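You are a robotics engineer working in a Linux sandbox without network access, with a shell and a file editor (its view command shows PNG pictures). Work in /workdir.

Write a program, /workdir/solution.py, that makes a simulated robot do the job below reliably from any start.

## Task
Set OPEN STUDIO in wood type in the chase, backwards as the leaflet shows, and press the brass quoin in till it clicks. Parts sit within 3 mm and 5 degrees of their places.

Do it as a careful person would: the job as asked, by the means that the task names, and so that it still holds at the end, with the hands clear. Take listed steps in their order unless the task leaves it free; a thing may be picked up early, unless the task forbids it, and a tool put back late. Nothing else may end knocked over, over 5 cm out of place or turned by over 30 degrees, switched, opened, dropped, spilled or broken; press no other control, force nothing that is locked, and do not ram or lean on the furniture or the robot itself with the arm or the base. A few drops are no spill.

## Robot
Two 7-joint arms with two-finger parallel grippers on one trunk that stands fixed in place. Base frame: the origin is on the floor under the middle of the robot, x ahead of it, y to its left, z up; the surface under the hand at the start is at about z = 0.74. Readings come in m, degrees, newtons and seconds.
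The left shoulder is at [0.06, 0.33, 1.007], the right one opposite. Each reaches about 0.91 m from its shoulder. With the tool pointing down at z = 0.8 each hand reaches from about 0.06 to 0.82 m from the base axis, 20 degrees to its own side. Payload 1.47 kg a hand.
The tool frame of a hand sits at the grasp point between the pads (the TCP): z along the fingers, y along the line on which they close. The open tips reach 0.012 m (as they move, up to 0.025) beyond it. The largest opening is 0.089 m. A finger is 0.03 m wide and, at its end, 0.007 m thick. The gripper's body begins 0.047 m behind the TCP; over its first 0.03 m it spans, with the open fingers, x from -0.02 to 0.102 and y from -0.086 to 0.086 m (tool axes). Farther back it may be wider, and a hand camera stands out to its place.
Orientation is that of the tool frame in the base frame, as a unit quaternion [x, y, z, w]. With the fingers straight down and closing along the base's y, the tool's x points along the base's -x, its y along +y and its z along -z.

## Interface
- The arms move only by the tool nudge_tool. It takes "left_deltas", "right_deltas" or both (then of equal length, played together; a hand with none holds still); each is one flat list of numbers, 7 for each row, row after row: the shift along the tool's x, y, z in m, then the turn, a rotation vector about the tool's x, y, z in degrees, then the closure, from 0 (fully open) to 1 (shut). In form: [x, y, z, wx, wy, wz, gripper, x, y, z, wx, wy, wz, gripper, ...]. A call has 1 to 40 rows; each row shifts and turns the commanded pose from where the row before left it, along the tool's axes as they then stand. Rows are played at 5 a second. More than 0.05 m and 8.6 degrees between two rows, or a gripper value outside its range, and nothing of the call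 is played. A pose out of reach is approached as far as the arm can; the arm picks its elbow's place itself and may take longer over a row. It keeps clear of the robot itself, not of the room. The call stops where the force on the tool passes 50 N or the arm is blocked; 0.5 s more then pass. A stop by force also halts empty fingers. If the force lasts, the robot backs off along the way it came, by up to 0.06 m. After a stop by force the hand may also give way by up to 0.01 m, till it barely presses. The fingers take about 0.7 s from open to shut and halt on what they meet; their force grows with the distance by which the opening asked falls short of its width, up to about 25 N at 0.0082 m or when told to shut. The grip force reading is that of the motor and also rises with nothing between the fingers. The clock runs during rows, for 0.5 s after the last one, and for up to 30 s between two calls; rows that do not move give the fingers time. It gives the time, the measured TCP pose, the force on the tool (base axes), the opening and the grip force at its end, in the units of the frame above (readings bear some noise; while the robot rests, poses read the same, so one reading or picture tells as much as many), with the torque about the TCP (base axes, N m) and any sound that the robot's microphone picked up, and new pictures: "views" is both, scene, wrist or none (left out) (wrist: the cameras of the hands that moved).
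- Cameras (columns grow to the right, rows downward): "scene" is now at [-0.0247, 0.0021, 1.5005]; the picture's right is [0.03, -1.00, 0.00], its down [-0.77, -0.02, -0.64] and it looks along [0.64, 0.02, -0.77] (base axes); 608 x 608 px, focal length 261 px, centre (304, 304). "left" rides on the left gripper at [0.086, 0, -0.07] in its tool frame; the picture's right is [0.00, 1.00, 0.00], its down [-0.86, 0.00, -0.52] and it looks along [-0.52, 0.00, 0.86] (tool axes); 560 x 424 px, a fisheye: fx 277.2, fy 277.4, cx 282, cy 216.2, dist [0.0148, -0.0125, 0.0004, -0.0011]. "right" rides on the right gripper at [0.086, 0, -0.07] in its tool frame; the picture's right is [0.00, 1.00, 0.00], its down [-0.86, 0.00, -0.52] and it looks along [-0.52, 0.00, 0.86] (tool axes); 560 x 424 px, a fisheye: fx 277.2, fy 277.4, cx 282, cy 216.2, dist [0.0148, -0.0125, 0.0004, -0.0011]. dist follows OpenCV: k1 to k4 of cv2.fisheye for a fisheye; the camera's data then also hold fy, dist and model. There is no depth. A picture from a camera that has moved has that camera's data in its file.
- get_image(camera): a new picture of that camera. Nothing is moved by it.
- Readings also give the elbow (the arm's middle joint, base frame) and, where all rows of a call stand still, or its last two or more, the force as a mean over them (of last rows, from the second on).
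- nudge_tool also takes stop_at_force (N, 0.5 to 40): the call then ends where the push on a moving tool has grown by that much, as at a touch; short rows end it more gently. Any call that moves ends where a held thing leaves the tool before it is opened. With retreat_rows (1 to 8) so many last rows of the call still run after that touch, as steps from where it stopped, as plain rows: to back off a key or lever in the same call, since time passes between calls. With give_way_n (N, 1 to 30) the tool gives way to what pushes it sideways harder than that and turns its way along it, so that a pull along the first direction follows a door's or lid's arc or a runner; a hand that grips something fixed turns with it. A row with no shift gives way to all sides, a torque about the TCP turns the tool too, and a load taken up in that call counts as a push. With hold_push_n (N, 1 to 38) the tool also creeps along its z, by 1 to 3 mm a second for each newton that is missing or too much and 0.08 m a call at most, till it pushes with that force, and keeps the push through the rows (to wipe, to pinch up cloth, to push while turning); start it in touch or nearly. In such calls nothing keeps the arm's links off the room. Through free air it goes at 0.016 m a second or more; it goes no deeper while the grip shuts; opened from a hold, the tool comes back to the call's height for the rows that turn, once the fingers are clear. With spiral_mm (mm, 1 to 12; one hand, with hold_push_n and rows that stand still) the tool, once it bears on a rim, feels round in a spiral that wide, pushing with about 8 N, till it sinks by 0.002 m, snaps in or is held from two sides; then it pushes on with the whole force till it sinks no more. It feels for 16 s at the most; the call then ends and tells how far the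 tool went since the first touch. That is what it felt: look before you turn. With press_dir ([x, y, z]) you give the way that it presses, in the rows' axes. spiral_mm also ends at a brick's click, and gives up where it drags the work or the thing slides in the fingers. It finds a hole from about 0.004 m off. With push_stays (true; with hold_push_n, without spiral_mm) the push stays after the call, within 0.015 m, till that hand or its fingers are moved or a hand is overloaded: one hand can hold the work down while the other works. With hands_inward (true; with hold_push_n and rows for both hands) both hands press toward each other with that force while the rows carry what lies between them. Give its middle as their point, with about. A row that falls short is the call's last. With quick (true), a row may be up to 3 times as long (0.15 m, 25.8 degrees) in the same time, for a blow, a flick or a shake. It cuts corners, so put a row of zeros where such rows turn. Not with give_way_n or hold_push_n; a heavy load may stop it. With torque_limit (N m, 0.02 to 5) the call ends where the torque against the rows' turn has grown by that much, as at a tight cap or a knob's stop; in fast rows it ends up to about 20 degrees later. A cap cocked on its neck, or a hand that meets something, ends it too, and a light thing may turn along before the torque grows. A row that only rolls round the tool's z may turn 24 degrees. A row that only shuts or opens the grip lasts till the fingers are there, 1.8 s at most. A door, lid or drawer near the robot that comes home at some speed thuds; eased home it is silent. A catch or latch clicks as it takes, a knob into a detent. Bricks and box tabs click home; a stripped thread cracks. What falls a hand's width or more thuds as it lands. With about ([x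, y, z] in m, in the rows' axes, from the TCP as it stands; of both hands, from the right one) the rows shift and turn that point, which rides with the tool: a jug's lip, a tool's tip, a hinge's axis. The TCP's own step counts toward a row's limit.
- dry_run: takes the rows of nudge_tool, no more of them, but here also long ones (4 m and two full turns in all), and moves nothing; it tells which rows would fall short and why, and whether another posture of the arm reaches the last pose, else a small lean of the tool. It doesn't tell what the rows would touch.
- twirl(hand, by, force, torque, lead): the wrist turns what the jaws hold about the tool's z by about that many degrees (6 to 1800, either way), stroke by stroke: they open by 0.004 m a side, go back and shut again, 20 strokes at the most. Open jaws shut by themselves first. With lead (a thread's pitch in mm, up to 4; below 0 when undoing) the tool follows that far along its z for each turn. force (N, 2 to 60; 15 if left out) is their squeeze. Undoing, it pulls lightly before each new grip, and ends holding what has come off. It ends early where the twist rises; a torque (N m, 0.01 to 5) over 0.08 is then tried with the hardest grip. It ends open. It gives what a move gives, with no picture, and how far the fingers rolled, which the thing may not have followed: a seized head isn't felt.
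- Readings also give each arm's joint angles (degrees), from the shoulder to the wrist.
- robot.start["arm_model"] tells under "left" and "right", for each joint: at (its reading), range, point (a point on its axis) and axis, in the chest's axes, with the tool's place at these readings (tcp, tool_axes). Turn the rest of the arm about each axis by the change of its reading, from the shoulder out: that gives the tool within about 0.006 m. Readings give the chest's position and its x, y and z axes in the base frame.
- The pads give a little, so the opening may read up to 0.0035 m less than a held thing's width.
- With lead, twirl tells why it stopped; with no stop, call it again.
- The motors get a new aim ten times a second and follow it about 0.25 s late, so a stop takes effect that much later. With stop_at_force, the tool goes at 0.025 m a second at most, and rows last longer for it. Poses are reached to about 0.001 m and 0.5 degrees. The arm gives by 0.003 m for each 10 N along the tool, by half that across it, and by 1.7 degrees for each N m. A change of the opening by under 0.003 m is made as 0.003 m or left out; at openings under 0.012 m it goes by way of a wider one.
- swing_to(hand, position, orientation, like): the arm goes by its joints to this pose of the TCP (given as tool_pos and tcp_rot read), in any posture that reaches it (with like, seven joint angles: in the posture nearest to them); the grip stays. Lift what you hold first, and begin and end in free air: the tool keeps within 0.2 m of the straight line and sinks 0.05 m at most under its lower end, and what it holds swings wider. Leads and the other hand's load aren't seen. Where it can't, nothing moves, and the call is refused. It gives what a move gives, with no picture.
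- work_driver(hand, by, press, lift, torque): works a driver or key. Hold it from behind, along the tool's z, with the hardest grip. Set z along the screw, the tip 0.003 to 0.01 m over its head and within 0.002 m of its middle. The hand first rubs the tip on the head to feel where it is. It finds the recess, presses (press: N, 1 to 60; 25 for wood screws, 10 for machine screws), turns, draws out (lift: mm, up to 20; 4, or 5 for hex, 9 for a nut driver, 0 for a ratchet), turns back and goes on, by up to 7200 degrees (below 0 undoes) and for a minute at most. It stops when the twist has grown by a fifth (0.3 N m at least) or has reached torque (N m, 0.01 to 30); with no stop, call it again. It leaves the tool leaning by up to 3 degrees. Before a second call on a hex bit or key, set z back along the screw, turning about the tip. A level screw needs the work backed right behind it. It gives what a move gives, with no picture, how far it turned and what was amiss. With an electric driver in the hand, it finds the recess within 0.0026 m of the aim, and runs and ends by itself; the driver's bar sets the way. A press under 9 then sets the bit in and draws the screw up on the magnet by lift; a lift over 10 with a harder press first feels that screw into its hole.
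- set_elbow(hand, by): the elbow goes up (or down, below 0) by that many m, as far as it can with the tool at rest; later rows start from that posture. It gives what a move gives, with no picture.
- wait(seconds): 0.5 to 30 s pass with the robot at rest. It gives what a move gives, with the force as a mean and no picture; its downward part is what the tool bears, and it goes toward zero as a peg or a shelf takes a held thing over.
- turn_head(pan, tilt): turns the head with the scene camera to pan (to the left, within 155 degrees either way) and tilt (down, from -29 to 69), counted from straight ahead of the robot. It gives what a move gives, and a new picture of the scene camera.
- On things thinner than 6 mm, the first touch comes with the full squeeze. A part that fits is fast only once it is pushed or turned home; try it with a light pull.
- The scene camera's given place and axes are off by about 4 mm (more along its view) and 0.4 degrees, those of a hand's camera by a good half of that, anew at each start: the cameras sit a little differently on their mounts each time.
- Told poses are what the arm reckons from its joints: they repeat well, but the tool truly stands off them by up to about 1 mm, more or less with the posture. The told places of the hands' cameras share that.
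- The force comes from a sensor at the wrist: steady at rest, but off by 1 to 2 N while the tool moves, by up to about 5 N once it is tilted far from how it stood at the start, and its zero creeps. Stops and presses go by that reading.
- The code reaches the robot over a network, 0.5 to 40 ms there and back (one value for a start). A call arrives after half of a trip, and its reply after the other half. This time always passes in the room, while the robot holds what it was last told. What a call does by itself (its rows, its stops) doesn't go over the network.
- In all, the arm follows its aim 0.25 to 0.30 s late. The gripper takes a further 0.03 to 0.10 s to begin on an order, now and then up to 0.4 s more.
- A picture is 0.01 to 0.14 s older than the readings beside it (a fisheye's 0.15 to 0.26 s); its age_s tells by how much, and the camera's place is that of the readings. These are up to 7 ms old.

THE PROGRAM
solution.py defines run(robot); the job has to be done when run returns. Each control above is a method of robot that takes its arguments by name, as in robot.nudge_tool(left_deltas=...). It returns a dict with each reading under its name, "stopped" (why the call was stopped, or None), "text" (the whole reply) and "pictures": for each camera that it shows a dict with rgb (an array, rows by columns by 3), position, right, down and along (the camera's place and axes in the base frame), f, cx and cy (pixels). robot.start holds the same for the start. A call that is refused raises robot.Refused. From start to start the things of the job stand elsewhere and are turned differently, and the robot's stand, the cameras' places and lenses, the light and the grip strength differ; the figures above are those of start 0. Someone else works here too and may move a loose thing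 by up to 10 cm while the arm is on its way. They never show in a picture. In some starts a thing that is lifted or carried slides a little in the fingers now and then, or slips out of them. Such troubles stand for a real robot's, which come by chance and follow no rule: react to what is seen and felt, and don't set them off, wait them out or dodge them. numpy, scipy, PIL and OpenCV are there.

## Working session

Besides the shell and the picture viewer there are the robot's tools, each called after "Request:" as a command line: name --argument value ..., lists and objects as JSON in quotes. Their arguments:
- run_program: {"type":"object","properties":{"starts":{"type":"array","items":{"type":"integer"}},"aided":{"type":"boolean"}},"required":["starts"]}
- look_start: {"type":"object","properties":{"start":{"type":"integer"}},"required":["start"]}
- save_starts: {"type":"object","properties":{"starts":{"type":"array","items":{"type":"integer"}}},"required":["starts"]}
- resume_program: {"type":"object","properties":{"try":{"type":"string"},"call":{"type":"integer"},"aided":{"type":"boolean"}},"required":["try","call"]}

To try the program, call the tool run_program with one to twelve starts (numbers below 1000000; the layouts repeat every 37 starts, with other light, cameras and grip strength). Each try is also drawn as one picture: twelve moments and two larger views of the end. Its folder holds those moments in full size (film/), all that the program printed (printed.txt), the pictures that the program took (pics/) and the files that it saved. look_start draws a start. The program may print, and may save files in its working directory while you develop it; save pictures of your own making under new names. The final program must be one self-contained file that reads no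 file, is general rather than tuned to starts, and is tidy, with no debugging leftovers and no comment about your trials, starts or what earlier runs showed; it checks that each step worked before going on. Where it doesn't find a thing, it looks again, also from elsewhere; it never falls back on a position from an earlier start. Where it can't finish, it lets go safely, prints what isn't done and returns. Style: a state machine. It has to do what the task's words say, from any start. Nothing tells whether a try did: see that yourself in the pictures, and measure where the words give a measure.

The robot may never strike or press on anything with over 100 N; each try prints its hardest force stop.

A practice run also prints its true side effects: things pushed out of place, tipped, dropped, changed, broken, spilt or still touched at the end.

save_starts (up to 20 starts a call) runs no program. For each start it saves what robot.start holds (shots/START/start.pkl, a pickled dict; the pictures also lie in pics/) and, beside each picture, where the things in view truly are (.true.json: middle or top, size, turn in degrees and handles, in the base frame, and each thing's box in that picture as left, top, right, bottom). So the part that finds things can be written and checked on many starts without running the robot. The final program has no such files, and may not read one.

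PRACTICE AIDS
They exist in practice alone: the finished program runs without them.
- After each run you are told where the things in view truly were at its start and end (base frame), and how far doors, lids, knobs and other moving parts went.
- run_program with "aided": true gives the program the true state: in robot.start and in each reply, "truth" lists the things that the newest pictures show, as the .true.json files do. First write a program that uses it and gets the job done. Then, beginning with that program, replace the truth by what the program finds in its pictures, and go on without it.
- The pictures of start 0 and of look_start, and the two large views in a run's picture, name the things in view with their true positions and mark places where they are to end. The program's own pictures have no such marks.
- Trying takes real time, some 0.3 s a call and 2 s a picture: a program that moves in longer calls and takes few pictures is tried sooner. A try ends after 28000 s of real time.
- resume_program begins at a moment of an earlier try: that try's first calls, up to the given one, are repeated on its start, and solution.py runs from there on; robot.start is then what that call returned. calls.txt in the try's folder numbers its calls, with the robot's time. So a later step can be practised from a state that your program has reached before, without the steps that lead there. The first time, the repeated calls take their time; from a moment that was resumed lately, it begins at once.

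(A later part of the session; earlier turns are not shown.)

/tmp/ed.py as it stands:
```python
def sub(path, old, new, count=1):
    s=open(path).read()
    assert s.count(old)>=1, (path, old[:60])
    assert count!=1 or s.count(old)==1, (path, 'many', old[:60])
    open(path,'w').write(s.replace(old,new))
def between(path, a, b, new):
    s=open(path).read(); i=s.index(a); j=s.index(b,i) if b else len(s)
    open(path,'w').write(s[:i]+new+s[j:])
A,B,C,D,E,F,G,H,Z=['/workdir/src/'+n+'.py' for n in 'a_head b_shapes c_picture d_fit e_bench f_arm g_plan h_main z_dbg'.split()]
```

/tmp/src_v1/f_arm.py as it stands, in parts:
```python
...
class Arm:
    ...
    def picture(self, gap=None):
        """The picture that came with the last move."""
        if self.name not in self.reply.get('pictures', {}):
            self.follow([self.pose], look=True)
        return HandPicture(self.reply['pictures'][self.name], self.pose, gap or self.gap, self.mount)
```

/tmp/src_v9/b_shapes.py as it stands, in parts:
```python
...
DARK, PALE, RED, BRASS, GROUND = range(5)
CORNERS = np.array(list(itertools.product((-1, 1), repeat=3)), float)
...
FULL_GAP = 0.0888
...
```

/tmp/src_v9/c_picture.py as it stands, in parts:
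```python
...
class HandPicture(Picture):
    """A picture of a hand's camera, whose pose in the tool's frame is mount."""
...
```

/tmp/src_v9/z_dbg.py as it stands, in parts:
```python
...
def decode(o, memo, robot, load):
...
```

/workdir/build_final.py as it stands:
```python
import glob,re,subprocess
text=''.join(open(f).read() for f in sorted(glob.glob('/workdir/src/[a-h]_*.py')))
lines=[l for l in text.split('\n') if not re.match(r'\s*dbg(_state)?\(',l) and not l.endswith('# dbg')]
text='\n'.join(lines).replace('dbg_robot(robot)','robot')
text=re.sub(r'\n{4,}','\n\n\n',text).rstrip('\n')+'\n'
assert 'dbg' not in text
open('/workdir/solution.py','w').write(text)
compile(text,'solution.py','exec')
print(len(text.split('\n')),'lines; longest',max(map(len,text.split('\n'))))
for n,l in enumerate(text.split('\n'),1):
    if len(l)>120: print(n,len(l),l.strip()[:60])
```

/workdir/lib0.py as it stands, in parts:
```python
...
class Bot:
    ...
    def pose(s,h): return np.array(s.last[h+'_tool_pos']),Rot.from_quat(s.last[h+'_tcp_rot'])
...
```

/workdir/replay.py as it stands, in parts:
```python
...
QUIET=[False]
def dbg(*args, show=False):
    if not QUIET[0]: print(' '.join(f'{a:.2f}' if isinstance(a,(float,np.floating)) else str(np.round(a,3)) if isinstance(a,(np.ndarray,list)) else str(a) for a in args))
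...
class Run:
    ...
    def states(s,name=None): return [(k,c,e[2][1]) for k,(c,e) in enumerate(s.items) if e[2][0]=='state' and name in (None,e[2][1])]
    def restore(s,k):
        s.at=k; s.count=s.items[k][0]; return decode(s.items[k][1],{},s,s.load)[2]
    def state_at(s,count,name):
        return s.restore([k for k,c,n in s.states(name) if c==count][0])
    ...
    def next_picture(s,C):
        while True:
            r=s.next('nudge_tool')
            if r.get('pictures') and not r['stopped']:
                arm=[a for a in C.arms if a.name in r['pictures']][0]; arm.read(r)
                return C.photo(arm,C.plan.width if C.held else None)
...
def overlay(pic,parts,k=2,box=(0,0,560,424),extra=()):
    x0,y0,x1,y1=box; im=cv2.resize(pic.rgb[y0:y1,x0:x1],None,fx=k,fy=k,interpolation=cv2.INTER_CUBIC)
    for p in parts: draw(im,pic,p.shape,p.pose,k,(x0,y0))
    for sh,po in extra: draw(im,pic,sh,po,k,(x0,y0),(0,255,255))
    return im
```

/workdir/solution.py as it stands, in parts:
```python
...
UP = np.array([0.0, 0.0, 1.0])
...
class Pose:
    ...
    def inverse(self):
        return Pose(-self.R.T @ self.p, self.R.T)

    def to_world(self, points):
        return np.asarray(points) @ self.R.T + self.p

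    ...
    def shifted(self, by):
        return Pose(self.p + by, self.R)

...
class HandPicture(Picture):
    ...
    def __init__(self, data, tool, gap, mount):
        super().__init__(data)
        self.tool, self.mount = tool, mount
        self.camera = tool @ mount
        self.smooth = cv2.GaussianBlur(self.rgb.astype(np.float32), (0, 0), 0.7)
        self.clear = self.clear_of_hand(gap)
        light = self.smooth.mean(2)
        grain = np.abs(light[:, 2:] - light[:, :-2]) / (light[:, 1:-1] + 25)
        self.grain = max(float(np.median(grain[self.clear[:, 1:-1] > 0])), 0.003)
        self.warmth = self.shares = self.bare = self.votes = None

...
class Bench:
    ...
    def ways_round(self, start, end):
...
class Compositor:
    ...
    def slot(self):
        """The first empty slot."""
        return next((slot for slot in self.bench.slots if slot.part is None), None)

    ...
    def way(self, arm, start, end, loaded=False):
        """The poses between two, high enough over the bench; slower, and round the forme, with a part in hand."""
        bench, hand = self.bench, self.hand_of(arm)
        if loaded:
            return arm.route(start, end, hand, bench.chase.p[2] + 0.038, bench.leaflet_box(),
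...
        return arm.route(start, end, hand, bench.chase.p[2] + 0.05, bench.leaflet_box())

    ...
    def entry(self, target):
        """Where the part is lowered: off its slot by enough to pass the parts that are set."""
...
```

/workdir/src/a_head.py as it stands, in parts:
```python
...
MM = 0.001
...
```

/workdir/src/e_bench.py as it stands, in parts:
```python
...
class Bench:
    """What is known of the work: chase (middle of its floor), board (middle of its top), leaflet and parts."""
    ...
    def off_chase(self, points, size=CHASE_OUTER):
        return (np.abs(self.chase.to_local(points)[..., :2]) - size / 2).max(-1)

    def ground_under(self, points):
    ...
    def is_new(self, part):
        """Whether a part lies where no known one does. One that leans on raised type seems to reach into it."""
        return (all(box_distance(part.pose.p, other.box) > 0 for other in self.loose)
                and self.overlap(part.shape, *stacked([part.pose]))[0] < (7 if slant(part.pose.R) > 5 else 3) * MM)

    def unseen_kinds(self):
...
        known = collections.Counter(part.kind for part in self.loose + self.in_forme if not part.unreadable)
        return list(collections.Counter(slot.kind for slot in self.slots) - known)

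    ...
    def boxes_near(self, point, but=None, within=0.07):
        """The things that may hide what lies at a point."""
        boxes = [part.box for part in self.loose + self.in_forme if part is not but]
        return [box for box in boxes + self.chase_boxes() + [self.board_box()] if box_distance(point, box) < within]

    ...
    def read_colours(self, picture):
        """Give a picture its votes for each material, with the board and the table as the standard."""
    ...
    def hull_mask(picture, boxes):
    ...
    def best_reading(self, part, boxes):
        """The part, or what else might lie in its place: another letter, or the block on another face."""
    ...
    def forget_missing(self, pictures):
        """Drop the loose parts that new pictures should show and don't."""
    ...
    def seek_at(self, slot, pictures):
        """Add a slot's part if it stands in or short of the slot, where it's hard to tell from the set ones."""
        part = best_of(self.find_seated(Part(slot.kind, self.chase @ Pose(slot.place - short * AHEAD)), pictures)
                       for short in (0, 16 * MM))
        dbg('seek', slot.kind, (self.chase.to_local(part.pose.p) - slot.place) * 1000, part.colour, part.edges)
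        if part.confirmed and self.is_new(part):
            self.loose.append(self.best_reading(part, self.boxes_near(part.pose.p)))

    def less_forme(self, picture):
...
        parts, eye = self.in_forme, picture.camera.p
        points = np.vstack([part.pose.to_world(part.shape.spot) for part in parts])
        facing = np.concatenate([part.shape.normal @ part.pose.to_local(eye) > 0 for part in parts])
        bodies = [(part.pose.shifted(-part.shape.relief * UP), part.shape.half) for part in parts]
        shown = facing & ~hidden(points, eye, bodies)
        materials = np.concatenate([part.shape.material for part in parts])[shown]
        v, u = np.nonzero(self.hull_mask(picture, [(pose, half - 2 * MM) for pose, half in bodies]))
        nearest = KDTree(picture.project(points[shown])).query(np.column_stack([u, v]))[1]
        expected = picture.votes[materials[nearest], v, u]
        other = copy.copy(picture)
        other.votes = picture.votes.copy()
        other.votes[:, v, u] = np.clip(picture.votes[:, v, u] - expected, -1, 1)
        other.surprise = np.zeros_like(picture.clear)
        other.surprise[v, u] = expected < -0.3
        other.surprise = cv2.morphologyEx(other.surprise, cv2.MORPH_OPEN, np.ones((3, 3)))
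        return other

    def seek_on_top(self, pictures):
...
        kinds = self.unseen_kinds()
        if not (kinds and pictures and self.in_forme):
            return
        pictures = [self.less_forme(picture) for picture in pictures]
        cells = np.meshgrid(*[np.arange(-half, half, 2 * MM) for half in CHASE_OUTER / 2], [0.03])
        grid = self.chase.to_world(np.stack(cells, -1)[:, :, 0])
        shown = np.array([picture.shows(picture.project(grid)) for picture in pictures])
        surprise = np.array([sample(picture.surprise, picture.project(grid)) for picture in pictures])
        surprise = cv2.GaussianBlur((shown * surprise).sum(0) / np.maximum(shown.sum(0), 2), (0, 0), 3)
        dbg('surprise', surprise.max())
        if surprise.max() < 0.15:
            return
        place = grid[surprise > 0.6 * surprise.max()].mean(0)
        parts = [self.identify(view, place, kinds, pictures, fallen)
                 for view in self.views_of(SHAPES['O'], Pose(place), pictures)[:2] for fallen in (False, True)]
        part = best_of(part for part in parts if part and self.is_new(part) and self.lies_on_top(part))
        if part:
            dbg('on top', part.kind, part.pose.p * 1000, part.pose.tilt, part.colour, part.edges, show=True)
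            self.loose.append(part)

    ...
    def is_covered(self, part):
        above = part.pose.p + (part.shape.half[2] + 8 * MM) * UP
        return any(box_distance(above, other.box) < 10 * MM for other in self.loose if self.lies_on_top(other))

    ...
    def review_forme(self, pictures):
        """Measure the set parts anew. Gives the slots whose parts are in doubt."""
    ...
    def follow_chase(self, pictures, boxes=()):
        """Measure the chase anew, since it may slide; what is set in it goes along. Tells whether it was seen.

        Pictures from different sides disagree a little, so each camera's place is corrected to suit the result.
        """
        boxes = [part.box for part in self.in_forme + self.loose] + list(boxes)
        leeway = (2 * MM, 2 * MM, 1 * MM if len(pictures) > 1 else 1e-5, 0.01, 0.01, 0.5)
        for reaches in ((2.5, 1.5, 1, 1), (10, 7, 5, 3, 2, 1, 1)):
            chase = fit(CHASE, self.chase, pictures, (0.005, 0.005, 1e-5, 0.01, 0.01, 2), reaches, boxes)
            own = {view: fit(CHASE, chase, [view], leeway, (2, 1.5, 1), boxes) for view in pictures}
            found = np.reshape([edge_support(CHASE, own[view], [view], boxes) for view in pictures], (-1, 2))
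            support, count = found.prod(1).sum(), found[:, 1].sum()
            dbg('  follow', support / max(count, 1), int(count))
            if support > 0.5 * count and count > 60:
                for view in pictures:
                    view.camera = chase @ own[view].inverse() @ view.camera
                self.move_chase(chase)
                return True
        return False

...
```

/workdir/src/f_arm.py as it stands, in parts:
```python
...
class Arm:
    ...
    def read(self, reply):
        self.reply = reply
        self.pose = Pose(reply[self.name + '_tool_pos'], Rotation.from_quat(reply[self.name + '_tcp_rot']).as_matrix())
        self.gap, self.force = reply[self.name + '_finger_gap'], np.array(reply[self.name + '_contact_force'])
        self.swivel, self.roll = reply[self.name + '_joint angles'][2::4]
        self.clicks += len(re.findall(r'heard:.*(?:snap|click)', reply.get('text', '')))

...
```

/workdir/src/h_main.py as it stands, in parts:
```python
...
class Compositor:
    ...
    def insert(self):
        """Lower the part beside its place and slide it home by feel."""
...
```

```bash
cd /workdir; for r in 027_start63 027_start40; do echo == $r; grep -E "INJECT|on top|surprise|around|^survey|drag|not there|met some|missed|blocked|take over" runs/$r/log.txt | grep -v "^  look_around" | sed -E 's/(around [0-9]).* (\w+(\/[0-9]+)? \w+(\/[0-9]+)?)$/\1 .. \2/' | cut -c1-90 | tr '\n' '|' | sed 's/|\* INJECT/\nINJECT/g'; echo; done
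```

```text
== 027_start63
* INJECT drop on O N|  surprise 0.50|* on top N [ 641.6 -108.0  789.9] 0.00 0.44 0.72|* around 4 .. quoin N|* blocked
INJECT drop on E stick|  surprise 0.92|* on top stick [629.5 -60.1 787.4] 0.00 0.80 0.81|* around 4 .. quoin stick
INJECT drop on P S|  surprise 0.45|* on top S [644.2 -80.1 789.9] 0.00 0.40 0.75|* around 4 .. quoin S
INJECT drop on spacer U|  surprise 0.75|* on top U [ 647.3 -146.5  785.4] 4.53 0.72 0.63|* around 4 .. quoin U/5
INJECT drop on U D|  surprise 0.38|* on top D [566.7 -76.6 789.9] 0.00 0.43 0.62|* around 4 .. quoin D
INJECT drop on E I|  surprise 0.45|* on top I [632.8 -48.4 789.9] 0.00 0.41 0.71|* around 4 .. quoin I
INJECT drop on S quoin|  surprise 0.93|* on top quoin [ 591.2 -139.9  789.4] 0.00 0.60 0.74|* around 4 quoin|
== 027_start40
* INJECT drop on O P|  surprise 0.37|* on top P [ 593.8 -107.4  790.6] 0.00 0.41 0.62|* around 4 .. quoin P
INJECT drop on O N|  surprise 0.09|* around 4 .. quoin N/25
INJECT drop on O S|  surprise 0.66|* on top S [ 582.9 -123.0  790.6] 0.00 0.50 0.68|* around 4 .. quoin S
INJECT drop on S T|  surprise 0.54|* around 4 .. quoin S/173|* not there|  surprise 0.44|* on top T [ 531.4 -138.2  790.9] 0.47 0.74 0.77|* around 4 .. T S/179|* around 4 .. T S/90
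INJECT drop on E I|  surprise 0.56|* on top I [572.5 -60.8 790.6] 0.00 0.49 0.63|* around 4 .. quoin I
INJECT drop on U O|  surprise 0.18|* around 4 .. quoin O
INJECT drop on stick stick|  surprise 0.86|* on top stick [546.5 -75.1 787.7] 88.21 0.77 0.61|* around 4 .. quoin stick/88|* around 4 .. quoin stick
INJECT drop on U quoin|  surprise 0.89|* on top quoin [532.0 -76.1 790.1] 0.00 0.82 0.72|* around 4 quoin|
```

```bash
cd /workdir; awk '/INJECT drop on S T/{f=1} /INJECT drop on E I/{f=0} f' runs/027_start40/log.txt | grep -vE "slide|ease|lower|forme (spacer|O|P|E|N|stick)|at pick|gap|  chase" | cut -c1-150 | head -90
```

```text
* INJECT drop on S T
  recover 239 138s
* lost None 0.00
  look_around 241 138s
    follow 0.87 1343
  surprise 0.54
*   forme S [-0.165 -0.563] -0.96 0.29 0.27
  seek S [-0.088 -0.582  0.000] 0.27 0.26
  seek T [-0.419  0.172 -0.000] -0.48 0.13
* around 4 D I U O stick/6 quoin S/173
  choose 245 203s
  plan_pick 245 203s
* plan S right 40.13 [ 0.530 -0.136  0.765] tool [-179.0   -1.4   -7.1] tip [ 0.0  0.0 -6.0] rest
  approach 246 209s
  seen T [-2.0  1.9 -2.5] 176.96 180.00 0.52 0.47
  choose 247 211s
  plan_pick 247 211s
* plan T right 34.93 [ 0.532 -0.138  0.768] tool [-176.0   15.0    0.0] tip [ 0.0  4.0 -6.0] rest
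  approach 248 215s
* not there
  look_around 249 217s
    follow 0.84 1359
  surprise 0.44
* on top T [ 531.4 -138.2  790.9] 0.47 0.74 0.77
  seek S [-0.314 -0.459  0.000] 0.61 0.61
* around 4 D I U O stick/6 quoin T S/179
  choose 253 242s
  plan_pick 253 242s
* plan T right 25.24 [ 0.531 -0.138  0.791] tool [-86.0  -0.0   0.5] tip [ 0.0  0.0 -4.5] rest
  approach 254 245s
  seen T [ 0.472 -0.343 -0.218] -0.09 0.41 0.78 0.87
  grip 255 246s
  lay_down 258 246s
  laid [ 0.851 -0.300 -0.766]
  choose 262 246s
  plan_pick 262 246s
* plan S right 36.07 [ 0.530 -0.135  0.766] tool [179.2  14.4   1.2] tip [ 0.0 -4.0 -6.0] rest
  approach 263 251s
  seen S [ 0.018 -0.034  0.196] -0.20 179.12 0.49 0.51
  grip 264 253s
  lay_down 267 253s
  laid [-1.0  1.0 -2.1]
  look_around 271 253s
* SHORT 3 15
* SHORT 1 15
* SHORT 1 14
* SHORT 4 15
* SHORT 1 15
* SHORT 1 14
* SHORT 1 15
* SHORT 1 14
* SHORT 1 3
* SHORT 1 2
* SHORT 1 2
* SHORT 1 2
* SHORT 1 1
* around 4 D I U O stick/6 quoin T S/90
  choose 289 260s
  plan_pick 289 260s
* plan S left 8.66 [ 0.357 -0.124  0.761] tool [140.3 -60.0   0.0] tip [ 0.0 -4.0 -1.5] rest
  approach 291 266s
  seen S [-0.124 -0.000  0.196] -0.00 90.00 0.69 0.60
  grip 292 267s
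  lay_down 295 267s
  laid [ 0.5 -0.2  3.0]
  choose 299 267s
  plan_pick 299 267s
* plan S left 0.52 [ 0.366 -0.130  0.752] tool [-10.4   0.0  -0.0] tip [ 0.000  0.000 -0.000] 
  approach 300 273s
  seen S [ 0.741 -0.214 -0.000] 0.40 0.00 0.66 0.73
  grip 301 274s
  carry 304 274s
    follow 0.83 265
  in hand [ 0.425 -0.053 -0.058] [ 0.010 -0.599 -0.242] 0.66 0.72 chase True [0.326 0.039] -89.82
  insert 305 274s
  drop 2.00
  push 310 274s
  check 316 274s
    follow 0.88 315
    forme S [-0.808 -0.948] 0.02 0.67 0.84
  choose 317 277s
  plan_pick 317 277s
* plan T right 0.78 [ 0.546 -0.250  0.764] tool [-89.2  -0.0  -0.0] tip [-4.0  0.0 -1.5] 
  approach 319 279s
  seen T [ 0.119 -0.208  0.000] 0.04 0.00 0.83 0.88
  grip 320 279s
  carry 323 279s
    follow 0.83 187
  in hand [-0.220 -0.065 -0.034] [ 0.351  0.092 -0.101] 0.70 0.80 chase True [-1.157 -0.543] -89.95
  insert 324 279s
```

```bash
cd /workdir; cat > /tmp/top3.py <<'E'
import sys; sys.path.insert(0,'/workdir')
from replay import *
import replay,time
R=Run(sys.argv[1]); C=R.state_at(int(sys.argv[2]),'look_around'); b=C.bench
P=[R.next_picture(C) for _ in range(4)]
b.loose=[p for p in b.loose if np.linalg.norm((p.pose.p-C.spot)[:2])>0.03]
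b.follow_chase(P); print(b.unseen_kinds())
oi=Bench.identify; os_=Bench.settle
def show(p): return None if p is None else '%s %s tilt %.0f c%.2f e%.2f m%.0f'%(p.kind,np.round(p.pose.p*1000,1),p.pose.tilt,p.colour,p.edges,p.merit)
def ident(self,*a):
    r=oi(self,*a); print('identify',a[1]*1000,show(r),r and self.is_new(r)); return r
def sett(self,*a,**k):
    r=os_(self,*a,**k)
    if len(sys.argv)>3: print('   ',show(r))
    return r
Bench.identify=ident; Bench.settle=sett
n=len(b.loose); t=time.time(); b.seek_on_top(P); print(time.time()-t)
ims=[]
for p in P:
    q=b.less_forme(p)
    ims.append(np.vstack([overlay(p,b.loose[n:],1),np.dstack([q.surprise*255]*3).astype(np.uint8)]))
cv2.imwrite('/tmp/o.png',cv2.resize(np.hstack(ims)[:,:,::-1],None,fx=.75,fy=.75,interpolation=cv2.INTER_AREA))
E
python3 /tmp/top3.py 027_start40 241 v | head -70
```

```text
  follow 0.87 1343
['T']
surprise 0.54
    T [ 531.6 -133.3  786. ] tilt 90 c0.24 e0.42 m49
    T [ 530.4 -135.6  787.4] tilt 98 c0.24 e0.32 m31
    T [ 530.9 -134.9  780.5] tilt 89 c0.23 e0.20 m2
    T [ 530.8 -136.   780.6] tilt 87 c0.19 e0.20 m2
    T [ 531.4 -133.2  785.7] tilt 89 c0.22 e0.43 m50
    T [ 531.4 -133.1  785.7] tilt 89 c0.22 e0.43 m49
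    T [ 533.9 -134.7  790.6] tilt 180 c0.19 e0.30 m25
    T [ 533.9 -134.6  790.6] tilt 180 c0.20 e0.30 m25
    T [ 531.6 -134.7  786.8] tilt 84 c0.18 e0.29 m19
    T [ 531.6 -134.   786.7] tilt 87 c0.15 e0.29 m15
    T [ 531.3 -134.8  786.8] tilt 4 c0.29 e0.28 m29
    I [ 531.2 -132.1  786.6] tilt 3 c0.27 e0.26 m15
identify [ 547.21 -133.61  786.13] None None
    T [ 531.  -137.3  775.6] tilt 131 c0.18 e0.25 m3
    T [ 535.9 -137.8  781.9] tilt 124 c0.26 e0.26 m4
    T [ 533.7 -132.4  784. ] tilt 73 c0.19 e0.20 m2
    T [ 538.8 -136.3  791.2] tilt 103 c0.12 e0.25 m2
    T [ 535.9 -137.6  782.3] tilt 124 c0.24 e0.27 m4
    T [ 535.8 -137.7  782.4] tilt 124 c0.23 e0.27 m4
    T [ 536.  -138.8  782.7] tilt 84 c0.18 e0.20 m2
    T [ 536.1 -137.8  782.3] tilt 55 c0.13 e0.26 m2
    T [ 536.3 -138.7  782.9] tilt 84 c0.15 e0.20 m1
    T [ 535.  -138.4  781.7] tilt 97 c0.18 e0.23 m2
    T [ 535.3 -138.   782.7] tilt 53 c0.11 e0.19 m1
    T [ 535.1 -138.5  781.5] tilt 97 c0.19 e0.22 m2
identify [ 547.21 -133.61  786.13] None None
    T [ 540.4 -138.9  785.6] tilt 87 c0.18 e0.27 m3
    T [ 536.4 -136.7  778.6] tilt 87 c0.27 e0.35 m8
    T [ 535.  -138.2  782.6] tilt 92 c0.14 e0.20 m1
    T [ 544.3 -140.4  798.5] tilt 98 c-0.00 e0.27 m0
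    T [ 537.1 -136.6  778.6] tilt 86 c0.29 e0.35 m8
    T [ 537.1 -136.5  778.6] tilt 86 c0.30 e0.34 m8
    T [ 537.7 -137.   778.1] tilt 94 c0.26 e0.34 m7
    T [ 537.6 -137.   778.1] tilt 93 c0.23 e0.32 m6
    T [ 536.2 -135.1  778. ] tilt 92 c0.21 e0.34 m6
    T [ 536.2 -135.1  778. ] tilt 92 c0.20 e0.32 m5
    T [ 534.5 -138.   777.9] tilt 86 c0.22 e0.20 m2
    T [ 534.4 -137.9  777.9] tilt 85 c0.18 e0.19 m2
identify [ 547.21 -133.61  786.13] None None
    T [ 537.4 -134.8  786.7] tilt 82 c0.15 e0.17 m1
    T [ 526.7 -133.3  782.8] tilt 72 c0.15 e0.24 m2
    T [ 526.6 -133.3  782.9] tilt 73 c0.16 e0.25 m2
    T [ 526.7 -133.4  782.9] tilt 108 c0.16 e0.23 m2
    T [ 526.5 -133.3  782.9] tilt 73 c0.14 e0.23 m2
    T [ 526.6 -133.4  782.9] tilt 107 c0.13 e0.23 m2
    T [ 526.3 -133.8  783.5] tilt 69 c0.15 e0.20 m1
    T [ 527.7 -133.9  784.8] tilt 109 c0.22 e0.21 m2
    T [ 527.2 -134.4  783.9] tilt 111 c0.23 e0.17 m2
    T [ 526.4 -133.6  783.6] tilt 69 c0.13 e0.20 m1
identify [ 547.21 -133.61  786.13] None None
7.465429067611694
```

View /tmp/o.png

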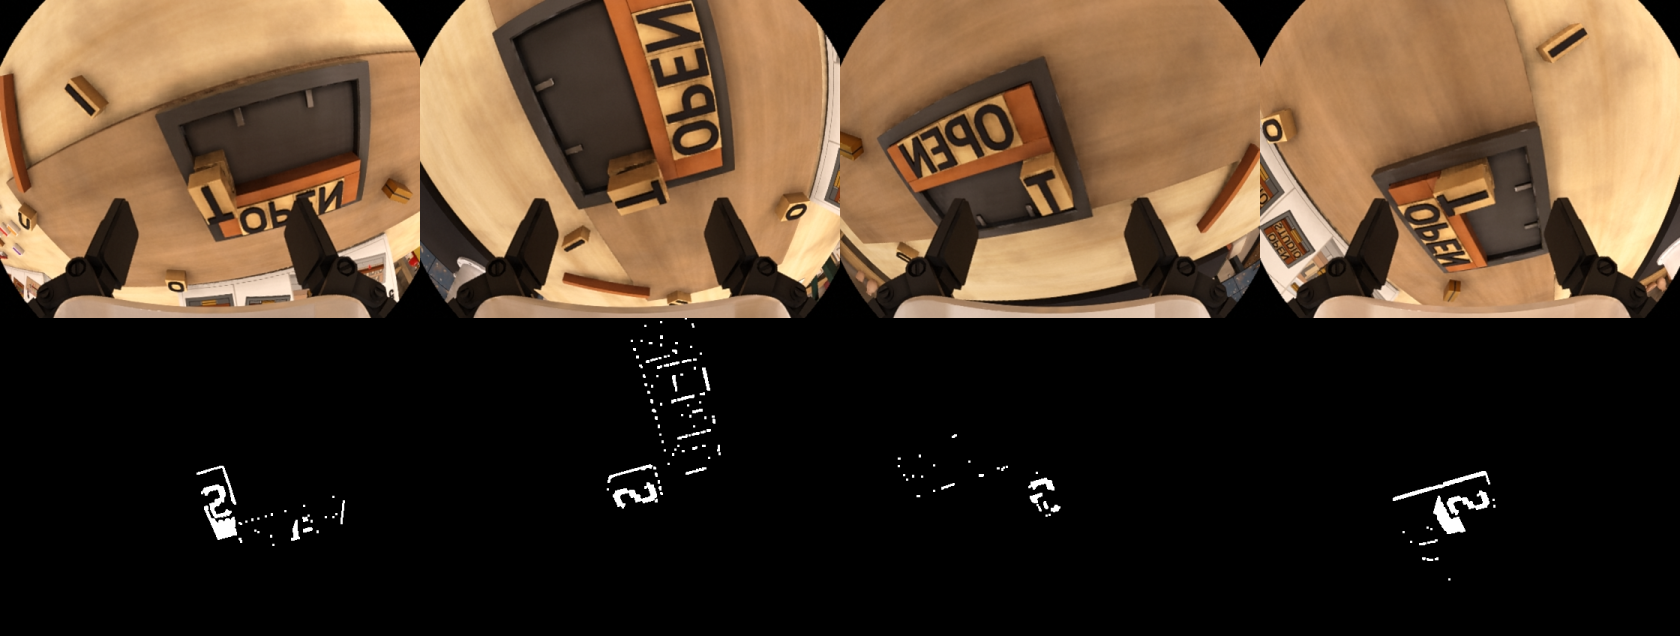

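```bash
cd /workdir; python3 - <<'E'
import sys; sys.path.insert(0,'/tmp')
from ed import *
sub(E,"""        other.surprise = np.zeros_like(picture.clear)
""","""        known = self.hull_mask(picture, [part.box for part in self.loose])
        other.surprise = picture.shares[PALE:GROUND].sum(0) * (1 - known)
""")
sub(E,"""        dbg('surprise', surprise.max())
        if surprise.max() < 0.15:
            return
        place = grid[surprise > 0.6 * surprise.max()].mean(0)
""","""        place = grid[surprise >= 0.6 * surprise.max()].mean(0)
        dbg('surprise', surprise.max(), place * 1000)
        if surprise.max() < 0.2 or self.ground_under(place + 0.014 * CORNERS).max() < self.chase.p[2] + 0.012:
            return
""")
sub(E,"""            self.loose.append(self.best_reading(part, self.boxes_near(part.pose.p)))
""","""            self.loose.append(part if self.is_covered(part) else self.best_reading(part, self.boxes_near(part.pose.p)))
""")
E
cat > /tmp/top4.py <<'E'
import sys; sys.path.insert(0,'/workdir')
from replay import *
import replay,time,multiprocessing as mp
cv2.setNumThreads(1)
def job(name):
    R=Run(name); out=[]
    for k,c,n in R.states('look_around'):
        log=[]; replay.dbg=lambda *a,show=False: log.append(a)
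        ol=R.load
        C=R.restore(k); b=C.bench
        if b.off_chase(np.append(C.spot[:2],0.75))>0.04 or not b.in_forme: continue
        nxt=[kk for kk,cc,nn in R.states() if kk>k][0]
        P=[];truth={}
        for cc,e in R.items[k+1:nxt]:
            if e[2][0]=='call' and e[2][1]=='nudge_tool':
                r=decode(e,{},R,R.load)[3]
                if r.get('pictures') and not r['stopped']:
                    arm=[a for a in C.arms if a.name in r['pictures']][0]; arm.read(r); P.append(HandPicture(r['pictures'][arm.name],arm.pose,FULL_GAP,arm.mount)); b.read_colours(P[-1])
        if not P: continue
        b.loose=[p for p in b.loose if np.linalg.norm((p.pose.p-C.spot)[:2])>0.03]; b.forget_missing(P)
        ok=b.follow_chase(P); n=len(b.loose); t=time.time(); b.seek_on_top(P); t=time.time()-t
        s=[a for a in log if a[0]=='surprise']; f=[a for a in log if a[0]=='  follow']
        d=[s_.kind for s_ in b.review_forme(P)]
        after=decode(R.items[nxt][1],{},R,lambda n:np.zeros((424,560,3),np.uint8))[2].bench
        olds=[p for p in after.loose if after.off_chase(p.pose.p)<0.01]
        out.append('%s %d f%.2f %s %s %.0fs | %s | doubts %s | then: %s'%(name,c,f[-1][1],'' if ok else 'NOCHASE','s%.2f %s'%(s[0][1],np.round(s[0][2][:2])) if s else '-',t,' '.join('%s %s/%.0f c%.2f e%.2f'%(p.kind,np.round(p.pose.p*1000),p.pose.tilt,p.colour,p.edges) for p in b.loose[n:]),d,' '.join('%s %s/%.0f'%(p.kind,np.round(p.pose.p*1000),p.pose.tilt) for p in olds)))
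    return out
if __name__=='__main__':
    with mp.get_context('spawn').Pool(2) as Pl:
        for o in Pl.imap(job,sys.argv[1:]): print('\n'.join(o),flush=True)
E
time python3 /tmp/top4.py 027_start63 027_start40
```

```text
027_start63 100 f0.82  s0.53 [ 640. -111.] 7s | N [ 642. -108.  790.]/0 c0.44 e0.72 | doubts [] | then: N [ 642. -108.  790.]/0
027_start63 164 f0.89  s0.94 [630. -64.] 9s | stick [630. -60. 787.]/0 c0.80 e0.81 | doubts [] | then: stick [630. -60. 787.]/0
027_start63 218 f0.85  s0.54 [648. -82.] 5s | S [644. -80. 790.]/0 c0.40 e0.75 | doubts [] | then: S [644. -80. 790.]/0
027_start63 281 f0.81  s0.81 [ 648. -147.] 9s | U [ 647. -147.  785.]/5 c0.72 e0.63 | doubts [] | then: U [ 647. -147.  785.]/5
027_start63 315 f0.85  s0.47 [570. -76.] 5s | D [567. -77. 790.]/0 c0.43 e0.62 | doubts [] | then: D [567. -77. 790.]/0
027_start63 357 f0.89  s0.45 [631. -49.] 6s | I [633. -48. 790.]/0 c0.41 e0.71 | doubts [] | then: I [633. -48. 790.]/0
027_start63 458 f0.88  s0.96 [ 592. -140.] 8s | quoin [ 591. -140.  789.]/0 c0.60 e0.74 | doubts [] | then: quoin [ 591. -140.  789.]/0
027_start40 64 f0.87  s0.44 [ 593. -108.] 6s | P [ 594. -107.  791.]/0 c0.42 e0.62 | doubts [] | then: P [ 594. -107.  791.]/0
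027_start40 117 f0.84  s0.49 [ 617. -134.] 3s |  | doubts [] | then: 
027_start40 206 f0.89  s0.66 [ 580. -126.] 8s | S [ 583. -123.  791.]/0 c0.50 e0.68 | doubts [] | then: S [ 583. -123.  791.]/0
027_start40 241 f0.87  s0.56 [ 532. -136.] 8s | T [ 532. -138.  791.]/0 c0.50 e0.73 | doubts [] | then: S [ 530. -136.  765.]/173
027_start40 249 f0.84  s0.83 [ 531. -137.] 0s |  | doubts [] | then: T [ 531. -138.  791.]/0 S [ 530. -135.  766.]/179
027_start40 394 f0.88  s0.56 [567. -60.] 6s | I [572. -61. 791.]/0 c0.49 e0.63 | doubts [] | then: I [572. -61. 791.]/0
027_start40 433 f0.83  s0.18 [532. -75.] 0s |  | doubts [] | then: 
027_start40 467 f0.89  s0.87 [543. -72.] 19s | stick [547. -75. 788.]/88 c0.77 e0.61 | doubts [] | then: stick [547. -75. 788.]/88
027_start40 526 f0.85  s0.89 [532. -76.] 4s | quoin [532. -76. 790.]/0 c0.82 e0.72 | doubts [] | then: quoin [532. -76. 790.]/0
real	3m4.812s
user	5m20.476s
sys	0m14.837s
```

```bash
cd /workdir; timeout 570 python3 /tmp/top4.py $(ls runs | grep -E "^(019|021|020|018)" | while read r; do [ -f runs/$r/record.pkl ] && echo $r; done) 2>&1 | cut -c1-170
```

```text
018_start38 43 f0.91  s0.42 [541. 127.] 0s |  | doubts [] | then: O [535. 134. 768.]/0
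018_start38 92 f0.90  s0.83 [538.  93.] 0s |  | doubts [] | then: E [534.  94. 769.]/90
018_start38 218 f0.91  s0.65 [556.  80.] 9s |  | doubts [] | then: stick [556.  80. 765.]/0
018_start38 267 f0.87  s0.72 [501.  19.] 6s | T [493.  21. 778.]/41 c0.64 e0.70 | doubts [] | then: T [493.  21. 778.]/42
018_start38 368 f0.85  s0.63 [475.  96.] 0s |  | doubts [] | then: O [468.  89. 778.]/0
018_start39 62 f0.90  s0.43 [ 549. -144.] 0s |  | doubts [] | then: P [ 560. -144.  768.]/0
018_start39 92 f0.80  s0.22 [ 583. -202.] 1s |  | doubts [] | then: 
018_start39 204 f0.78  s0.11 [ 523. -150.] 0s |  | doubts [] | then: 
018_start39 233 f0.80  s0.76 [ 490. -251.] 0s |  | doubts [] | then: T [ 489. -255.  783.]/14
018_start39 310 f0.82  s0.26 [ 516. -128.] 4s |  | doubts [] | then: I [ 514. -128.  766.]/0
018_start39 350 f0.80  s0.87 [ 494. -151.] 18s | stick [ 494. -157.  771.]/7 c0.83 e0.74 | doubts [] | then: stick [ 494. -157.  771.]/7
018_start39 416 f0.89  s0.15 [ 588. -182.] 0s |  | doubts [] | then: 
018_start40 42 f0.91  s0.47 [ 572. -104.] 0s |  | doubts [] | then: O [ 570. -101.  768.]/0
018_start40 95 f0.90  s0.53 [565. -74.] 0s |  | doubts [] | then: P [573. -76. 768.]/0
018_start40 152 f0.90  s0.35 [563. -21.] 0s |  | doubts [] | then: N [558. -16. 768.]/0
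018_start40 191 f0.88  s0.34 [587. -88.] 0s |  | doubts [] | then: 
018_start40 410 f0.86  s0.20 [526. -97.] 0s |  | doubts [] | then: 
018_start40 525 f0.82  s0.88 [466. -47.] 0s |  | doubts [] | then: 
018_start40 592 f0.85  s0.85 [483. -69.] 4s | quoin [484. -70. 772.]/27 c0.75 e0.79 | doubts [] | then: quoin [483. -70. 772.]/27
018_start44 134 f0.80  s0.39 [572. -78.] 0s |  | doubts [] | then: N [571. -77. 767.]/0
018_start44 155 f0.88  s0.15 [ 574. -119.] 0s |  | doubts [] | then: 
018_start44 185 f0.83  s0.55 [ 553. -124.] 7s |  | doubts [] | then: stick [ 553. -121.  765.]/0
018_start44 251 f0.83  s0.51 [ 517. -130.] 0s |  | doubts [] | then: U [ 512. -128.  767.]/0
018_start44 311 f0.78  s0.83 [507. -59.] 8s |  | doubts [] | then: O [508. -61. 771.]/90
018_start44 355 f0.74  s0.86 [490. -91.] 0s |  | doubts [] | then: stick [490. -86. 774.]/1
018_start45 82 f0.89  s0.82 [518.  31.] 0s |  | doubts [] | then: E [517.  32. 769.]/90
018_start45 185 f0.91  s0.57 [555. -22.] 8s |  | doubts [] | then: stick [554. -20. 765.]/0
018_start45 284 f0.88  s0.39 [499.  25.] 0s |  | doubts [] | then: D [498.  29. 769.]/8
018_start45 329 f0.89  s0.64 [496. -11.] 9s |  | doubts [] | then: I [492. -12. 777.]/62
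018_start45 389 f0.88  s0.59 [499. -21.] 17s |  | doubts [] | then: stick [500. -22. 765.]/0
018_start45 420 f0.85  s0.29 [539.   5.] 1s |  | doubts [] | then: 
018_start50 125 f0.91  s0.40 [572.   5.] 0s |  | doubts [] | then: E [569.   1. 767.]/0
018_start50 170 f0.91  s0.36 [572.  25.] 0s |  | doubts [] | then: N [569.  26. 767.]/0
018_start50 242 f0.91  s0.59 [555. -22.] 14s |  | doubts [] | then: stick [555. -20. 764.]/0
018_start50 306 f0.88  s0.56 [523. -31.] 0s |  | doubts [] | then: U [516. -28. 767.]/0
018_start50 402 f0.86  s0.60 [490. -71.] 0s |  | doubts [] | then: O [487. -75. 783.]/13
019_start41 322 f0.54  s0.95 [ 623. -179.] 4s |  | doubts ['spacer', 'O', 'P', 'E', 'N', 'spacer'] | then: 
multiprocessing/resource_tracker.py:479: UserWarning: resource_tracker: There appear to be 6 le
  warnings.warn(
```

```bash
cd /workdir; python3 - <<'E'
import sys; sys.path.insert(0,'/tmp')
from ed import *
sub(E,"""        leeway = (2 * MM, 2 * MM, 1 * MM if len(pictures) > 1 else 1e-5, 0.01, 0.01, 0.5)
""","""        least, lift = (0.65, 1 * MM) if len(pictures) > 1 else (0.5, 1e-5)
        leeway = (2 * MM, 2 * MM, lift, 0.01, 0.01, 0.5)
""")
sub(E,"support > 0.5 * count and","support > least * count and")
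E
grep -B12 -A8 "follow 0.45 1182" runs/019_start41/log.txt | cut -c1-120 | head -40; timeout 560 python3 /tmp/top4.py $(ls runs | grep -E "^(019|021|020)" | while read r; do [ -f runs/$r/record.pkl ] && echo $r; done) 2>&1 | cut -c1-170
```

```text
  choose 314 205s
  plan_pick 314 205s
* plan S right 0.52 [0.416 0.042 0.751] tool [-149.5    0.0    0.0] tip [ 0.000  0.000 -0.000] 
  approach 315 209s
  seen S [ 0.213 -0.220  0.000] -0.17 0.00 0.66 0.77
  grip 316 209s
  at pick [ 0.562 -0.497  0.115] 
  gap 0.00 [ 0.000  0.300 -0.200]
  carry 319 209s
  recover 320 209s
* lost stopped in row 9 (right hand): the held thing left the tool; the commanded pose is now the measured one 0.00
  look_around 322 209s
    follow 0.45 1182
    follow 0.45 1182
  survey 326 210s
  fixed 0.80 [ 590.5 -170.4  755.3] -90.21 [ 655.3 -169.6  751.3] 0.74 0.68
* chase [ 0.590 -0.170  0.755] found T I U S O D stick quoin
  choose 340 230s
  plan_pick 340 230s
* plan S right 3.00 [ 0.473 -0.069  0.751] tool [58.0  0.0  0.0] tip [10.0  0.0 -1.5] 
  approach 343 234s
  seen S [-0.784  0.250 -0.001] 0.22 0.00 0.64 0.75
019_start41 322 f0.54 NOCHASE s0.95 [ 623. -179.] 5s |  | doubts ['spacer', 'O', 'P', 'E', 'N', 'spacer'] | then: 
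019_start47 448 f0.87  s0.80 [485. -19.] 5s |  | doubts [] | then: quoin [485. -19. 767.]/0
019_start47 480 f0.86  s0.80 [485. -19.] 4s |  | doubts [] | then: quoin [485. -19. 767.]/0
019_start47 486 f0.87  s0.79 [485. -19.] 4s |  | doubts [] | then: quoin [485. -19. 767.]/0
019_start47 520 f0.80  s0.80 [485. -20.] 3s |  | doubts [] | then: quoin [486. -20. 767.]/0
019_start47 554 f0.82  s0.81 [485. -20.] 5s |  | doubts [] | then: quoin [484. -14. 767.]/79
019_start47 560 f0.90  s0.84 [490. -20.] 6s |  | doubts [] | then: quoin [485. -20. 767.]/0
019_start47 608 f0.76  s0.89 [486. -18.] 5s |  | doubts [] | then: quoin [486. -14. 766.]/90
019_start47 615 f0.77  s0.89 [486. -19.] 6s |  | doubts [] | then: quoin [484. -20. 771.]/82
019_start47 623 f0.87  s0.85 [486. -19.] 6s |  | doubts [] | then: quoin [485. -20. 768.]/77
019_start47 629 f0.91  s0.87 [490. -19.] 6s |  | doubts [] | then: quoin [485. -20. 768.]/79
019_start53 427 f0.60 NOCHASE - 0s |  | doubts ['spacer', 'O', 'P', 'E', 'N', 'spacer', 'S', 'T', 'D', 'O'] | then: 
019_start53 451 f0.86  s0.87 [535. -33.] 4s |  | doubts [] | then: quoin [533. -33. 768.]/77
019_start53 457 f0.86  s0.87 [535. -34.] 4s |  | doubts [] | then: quoin [533. -32. 768.]/78
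019_start53 496 f0.86  s0.79 [535. -19.] 3s |  | doubts [] | then: quoin [535. -18. 767.]/0
019_start53 523 f0.83  s0.17 [579.  71.] 0s |  | doubts [] | then: 
019_start53 540 f0.87  - 0s |  | doubts [] | then: 
019_start53 551 f0.85  s0.80 [535. -20.] 5s |  | doubts [] | then: quoin [535. -20. 767.]/0
019_start53 586 f0.84  s0.85 [535. -22.] 5s |  | doubts [] | then: 
019_start53 607 f0.86  s0.85 [535. -21.] 5s |  | doubts [] | then: quoin [535. -21. 769.]/81




021_start76 76 f0.76  s0.85 [ 534. -184.] 0s |  | doubts [] | then: 
021_start76 370 f0.75  s0.82 [ 469. -252.] 0s |  | doubts [] | then: quoin [ 466. -257.  777.]/0
021_start79 80 f0.83  s0.91 [694. -84.] 0s |  | doubts [] | then: P [692. -82. 770.]/90
021_start79 86 f0.85  s0.91 [694. -84.] 0s |  | doubts [] | then: 
021_start79 365 f0.83  s0.61 [666.  -3.] 0s |  | doubts [] | then: O [664.  -5. 773.]/22
021_start85 223 f0.87  s0.52 [ 569. -145.] 0s |  | doubts [] | then: D [ 565. -142.  768.]/0
021_start85 318 f0.83  s0.33 [ 615. -146.] 1s |  | doubts [] | then: 
021_start85 422 f0.84  s0.19 [ 591. -173.] 0s |  | doubts [] | then: 
```

```bash
cd /workdir; pgrep -af "top4|hand_e" | head; diff -r /tmp/src_v9 src | head -230; grep -B8 -A8 "follow 0.45 1096" runs/019_start53/log.txt | cut -c1-120
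```

```text
diff -r /tmp/src_v9/a_head.py src/a_head.py
7a8
> import copy
13a15
> from scipy.spatial import KDTree
diff -r /tmp/src_v9/e_bench.py src/e_bench.py
245,246c245,246
<     def way_round(self, start, end):
<         """Corners by which a part gets into the chase without passing over what is set."""
---
>     def ways_round(self, start, end):
>         """Lists of corners by which a part gets into the chase without passing over what is set; the shorter first."""
250c250
<         side = np.copysign(CHASE_INNER[0] / 2 + 0.035, x)
---
>         width, back = CHASE_INNER / 2 + 0.035
252,253c252,254
<         corners = [(side, y, z)] * int(abs(x) < abs(side)) + [(side, front, z)]
<         return list(self.chase.to_world(corners)) if y > front else []
---
>         sides = np.copysign(width, x) * np.array([1, -1])[:(y > front) + int(y > CHASE_OUTER[1] / 2)]
>         return [self.chase.to_world([(side, min(y, back), z)] * int(x / side < 1) + [(side, front, z)])
>                 for side in sides]
271a273,277
>     def unseen_kinds(self):
>         """The kinds of which fewer parts are known than the forme takes."""
>         known = collections.Counter(part.kind for part in self.loose + self.in_forme if not part.unreadable)
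>         return list(collections.Counter(slot.kind for slot in self.slots) - known)
> 
429,432c435,437
<     def identify(self, picture, pixel, kinds, pictures, fallen):
<         """The part that best explains a patch of a picture, if any does."""
<         place = picture.on_level(pixel, self.board.p[2] + 0.008)
<         boxes = self.boxes_near(place, within=0.04)
---
>     def identify(self, picture, place, kinds, pictures, fallen):
>         """The part that best explains what a picture shows at a place, if any does."""
>         pixel, boxes = picture.project(place), self.boxes_near(place, within=0.04)
460,461c465
<             unseen = collections.Counter('OPENSTUDIO') - collections.Counter(
<                 other.kind for other in self.loose + self.in_forme if not other.unreadable)
---
>             unseen = self.unseen_kinds()
512c516,517
<                     part = self.identify(pictures[k], pixel, kinds, pictures, fallen=False)
---
>                     place = pictures[k].on_level(pixel, self.board.p[2] + 0.008)
>                     part = self.identify(pictures[k], place, kinds, pictures, fallen=False)
514c519
<                         part = best_of([part, self.identify(pictures[k], pixel, kinds, pictures, fallen=True)])
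---
>                         part = best_of([part, self.identify(pictures[k], place, kinds, pictures, fallen=True)])
575c580,629
<             self.loose.append(self.best_reading(part, self.boxes_near(part.pose.p)))
---
>             self.loose.append(part if self.is_covered(part) else self.best_reading(part, self.boxes_near(part.pose.p)))
> 
>     def less_forme(self, picture):
>         """A copy of a picture in which the colours that the set parts should have there count for nothing."""
>         parts, eye = self.in_forme, picture.camera.p
>         points = np.vstack([part.pose.to_world(part.shape.spot) for part in parts])
>         facing = np.concatenate([part.shape.normal @ part.pose.to_local(eye) > 0 for part in parts])
>         bodies = [(part.pose.shifted(-part.shape.relief * UP), part.shape.half) for part in parts]
>         shown = facing & ~hidden(points, eye, bodies)
>         materials = np.concatenate([part.shape.material for part in parts])[shown]
>         v, u = np.nonzero(self.hull_mask(picture, [(pose, half - 2 * MM) for pose, half in bodies]))
>         nearest = KDTree(picture.project(points[shown])).query(np.column_stack([u, v]))[1]
>         expected = picture.votes[materials[nearest], v, u]
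>         other = copy.copy(picture)
>         other.votes = picture.votes.copy()
>         other.votes[:, v, u] = np.clip(picture.votes[:, v, u] - expected, -1, 1)
>         known = self.hull_mask(picture, [part.box for part in self.loose])
>         other.surprise = picture.shares[PALE:GROUND].sum(0) * (1 - known)
>         other.surprise[v, u] = expected < -0.3
>         other.surprise = cv2.morphologyEx(other.surprise, cv2.MORPH_OPEN, np.ones((3, 3)))
>         return other
> 
>     def seek_on_top(self, pictures):
>         """Add a part that lies on the set ones: where the pictures show other colours than these have."""
>         kinds = self.unseen_kinds()
>         if not (kinds and pictures and self.in_forme):
>             return
>         pictures = [self.less_forme(picture) for picture in pictures]
>         cells = np.meshgrid(*[np.arange(-half, half, 2 * MM) for half in CHASE_OUTER / 2], [0.03])
>         grid = self.chase.to_world(np.stack(cells, -1)[:, :, 0])
>         shown = np.array([picture.shows(picture.project(grid)) for picture in pictures])
>         surprise = np.array([sample(picture.surprise, picture.project(grid)) for picture in pictures])
>         surprise = cv2.GaussianBlur((shown * surprise).sum(0) / np.maximum(shown.sum(0), 2), (0, 0), 3)
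>         place = grid[surprise >= 0.6 * surprise.max()].mean(0)
>         dbg('surprise', surprise.max(), place * 1000)
>         if surprise.max() < 0.2 or self.ground_under(place + 0.014 * CORNERS).max() < self.chase.p[2] + 0.012:
>             return
>         parts = [self.identify(view, place, kinds, pictures, fallen)
>                  for view in self.views_of(SHAPES['O'], Pose(place), pictures)[:2] for fallen in (False, True)]
>         part = best_of(part for part in parts if part and self.is_new(part) and self.lies_on_top(part))
>         if part:
>             dbg('on top', part.kind, part.pose.p * 1000, part.pose.tilt, part.colour, part.edges, show=True)
>             self.loose.append(part)
> 
>     def lies_on_top(self, part):
>         return part.pose.p[2] > self.chase.p[2] + 0.016
> 
>     def is_covered(self, part):
>         above = part.pose.p + (part.shape.half[2] + 8 * MM) * UP
>         return any(box_distance(above, other.box) < 10 * MM for other in self.loose if self.lies_on_top(other))
589c643
<             if slot.part:
---
>             if slot.part and not self.is_covered(slot.part):
601c655,658
<         """Measure the chase anew, since it may slide; what is set in it goes along. Tells whether it was seen."""
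---
>         """Measure the chase anew, since it may slide; what is set in it goes along. Tells whether it was seen.
> 
>         Pictures from different sides disagree a little, so each camera's place is corrected to suit the result.
>         """
602a660,661
>         least, lift = (0.65, 1 * MM) if len(pictures) > 1 else (0.5, 1e-5)
>         leeway = (2 * MM, 2 * MM, lift, 0.01, 0.01, 0.5)
605,607c664,670
<             support, count = edge_support(CHASE, chase, pictures, boxes)
<             dbg('  follow', support, count)
<             if support > 0.5 and count > 60:
---
>             own = {view: fit(CHASE, chase, [view], leeway, (2, 1.5, 1), boxes) for view in pictures}
>             found = np.reshape([edge_support(CHASE, own[view], [view], boxes) for view in pictures], (-1, 2))
>             support, count = found.prod(1).sum(), found[:, 1].sum()
>             dbg('  follow', support / max(count, 1), int(count))
>             if support > least * count and count > 60:
>                 for view in pictures:
>                     view.camera = chase @ own[view].inverse() @ view.camera
diff -r /tmp/src_v9/f_arm.py src/f_arm.py
110c110
<     def route(self, start, end, hand, floor, wall, corners=(), step=0.04):
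---
>     def route(self, start, end, hand, floor, wall, detours=(), step=0.04):
113c113
<         They pass the corners if these are in reach, and the hand turns nearer in if it must.
---
>         They pass the corners of the first detour that is in reach, and the hand turns nearer in if it must.
118c118
<         for via, pull in itertools.product((corners, ()), (0, 0.04, 0.08, 0.13, 0.2)):
---
>         for via, pull in itertools.product((*detours, ()), (0, 0.04, 0.08, 0.13, 0.2)):
diff -r /tmp/src_v9/h_main.py src/h_main.py
94c94
<                              bench.way_round(start.p, end.p), step=0.022)
---
>                              bench.ways_round(start.p, end.p), step=0.022)
218a219,220
>         bench.loose = [part for part in bench.loose if np.linalg.norm((part.pose.p - spot)[:2]) > 0.03]
>         bench.forget_missing(pictures)
222a225
>             bench.seek_on_top(pictures)
227,228d229
<         bench.loose = [part for part in bench.loose if np.linalg.norm((part.pose.p - spot)[:2]) > 0.03]
<         bench.forget_missing(pictures)
281c282
<         in_the_way = [part for part in in_the_way if part.pose.p[2] > bench.chase.p[2] + 0.016] or in_the_way
---
>         in_the_way = [part for part in in_the_way if bench.lies_on_top(part)] or in_the_way
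Only in src: y_top.py
*   forme T [ 1.4 -0.4] -0.12 0.18 0.41
*   forme U [ 3.5 -0.3] -0.06 0.42 0.43
*   forme D [-3.9 -0.5] 1.41 0.06 0.32
*   forme I [-2.2 -0.2] 1.02 0.18 0.40
*   forme O [-2.4 -0.2] -0.35 -0.16 0.26
    forme stick [-14.0  -0.1] 0.08 0.91 0.82
    forme quoin [-1.5 -1.9] 0.28 0.89 0.46
  look_around 427 369s
    follow 0.45 1096
    follow 0.46 1095
  survey 431 370s
  fixed 0.89 [590.4 -19.1 755.7] -89.91 [655.3 -19.0 751.7] 0.61 0.66
* chase [ 0.590 -0.019  0.756] found 
  choose 444 376s
  press 444 376s
* touched [0.9 0.2 2.6] right [-89.9  -0.0   0.0] True
* push 22 [-6.7 -4.4 21.9] 0
```

```bash
cd /workdir; python3 - <<'E'
import sys; sys.path.insert(0,'/tmp')
from ed import *
sub(C,"self.warmth = self.shares = self.bare = self.votes = None","self.warmth = self.shares = self.bare = self.votes = self.surprise = None")
E
cat > /tmp/route_d.py <<'E'
import sys; sys.path.insert(0,'/workdir')
from replay import *
QUIET[0]=True
for name,cs in (('015_start12',[290]),('015_start19',[172]),('015_start43',[254]),('017_start41',[61,281]),('018_start50',[429]),('016_start93',[81]),('025_start63',None)):
    R=Run(name); R.load=lambda n: np.zeros((424,560,3),np.uint8)
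    S=R.states('carry'); S=[s for s in S if s[1] in cs] if cs else S[-1:]
    for k,c,n in S:
        C=R.restore(k); b=C.bench; arm=C.plan.arm
        above=C.entry(C.plan.goal).shifted(0.029*UP)@C.held.inverse()
        poses=C.way(arm,arm.pose,above,loaded=True)
        pts=np.array([p.to_world(C.held.p) for p in poses])
        print(name,c,C.slot.kind,arm.name,'over',np.sum(b.ground_under(pts)>b.chase.p[2]+0.012),'of',len(poses),len(b.ways_round(arm.pose.p,above.p)))
E
timeout 300 python3 /tmp/route_d.py; python3 build_final.py; python3 /tmp/lint.py; grep -c -i "dbg\|inject" solution.py; cp solution.py /tmp/final_v10.py; rm -rf /tmp/src_v10; cp -r src /tmp/src_v10
```

```text
015_start12 290 stick right over 0 of 25 2
015_start19 172 T right over 0 of 27 2
015_start43 254 O right over 0 of 15 2
017_start41 61 P right over 0 of 30 2
017_start41 281 D right over 0 of 17 2
018_start50 429 stick right over 1 of 24 2
016_start93 81 E right over 1 of 31 2
025_start63 392 quoin right over 0 of 23 0
2264 lines; longest 120
undefined less_forme KDTree
undefined less_forme copy
never used __matmul__
attrs never read set()
0
```

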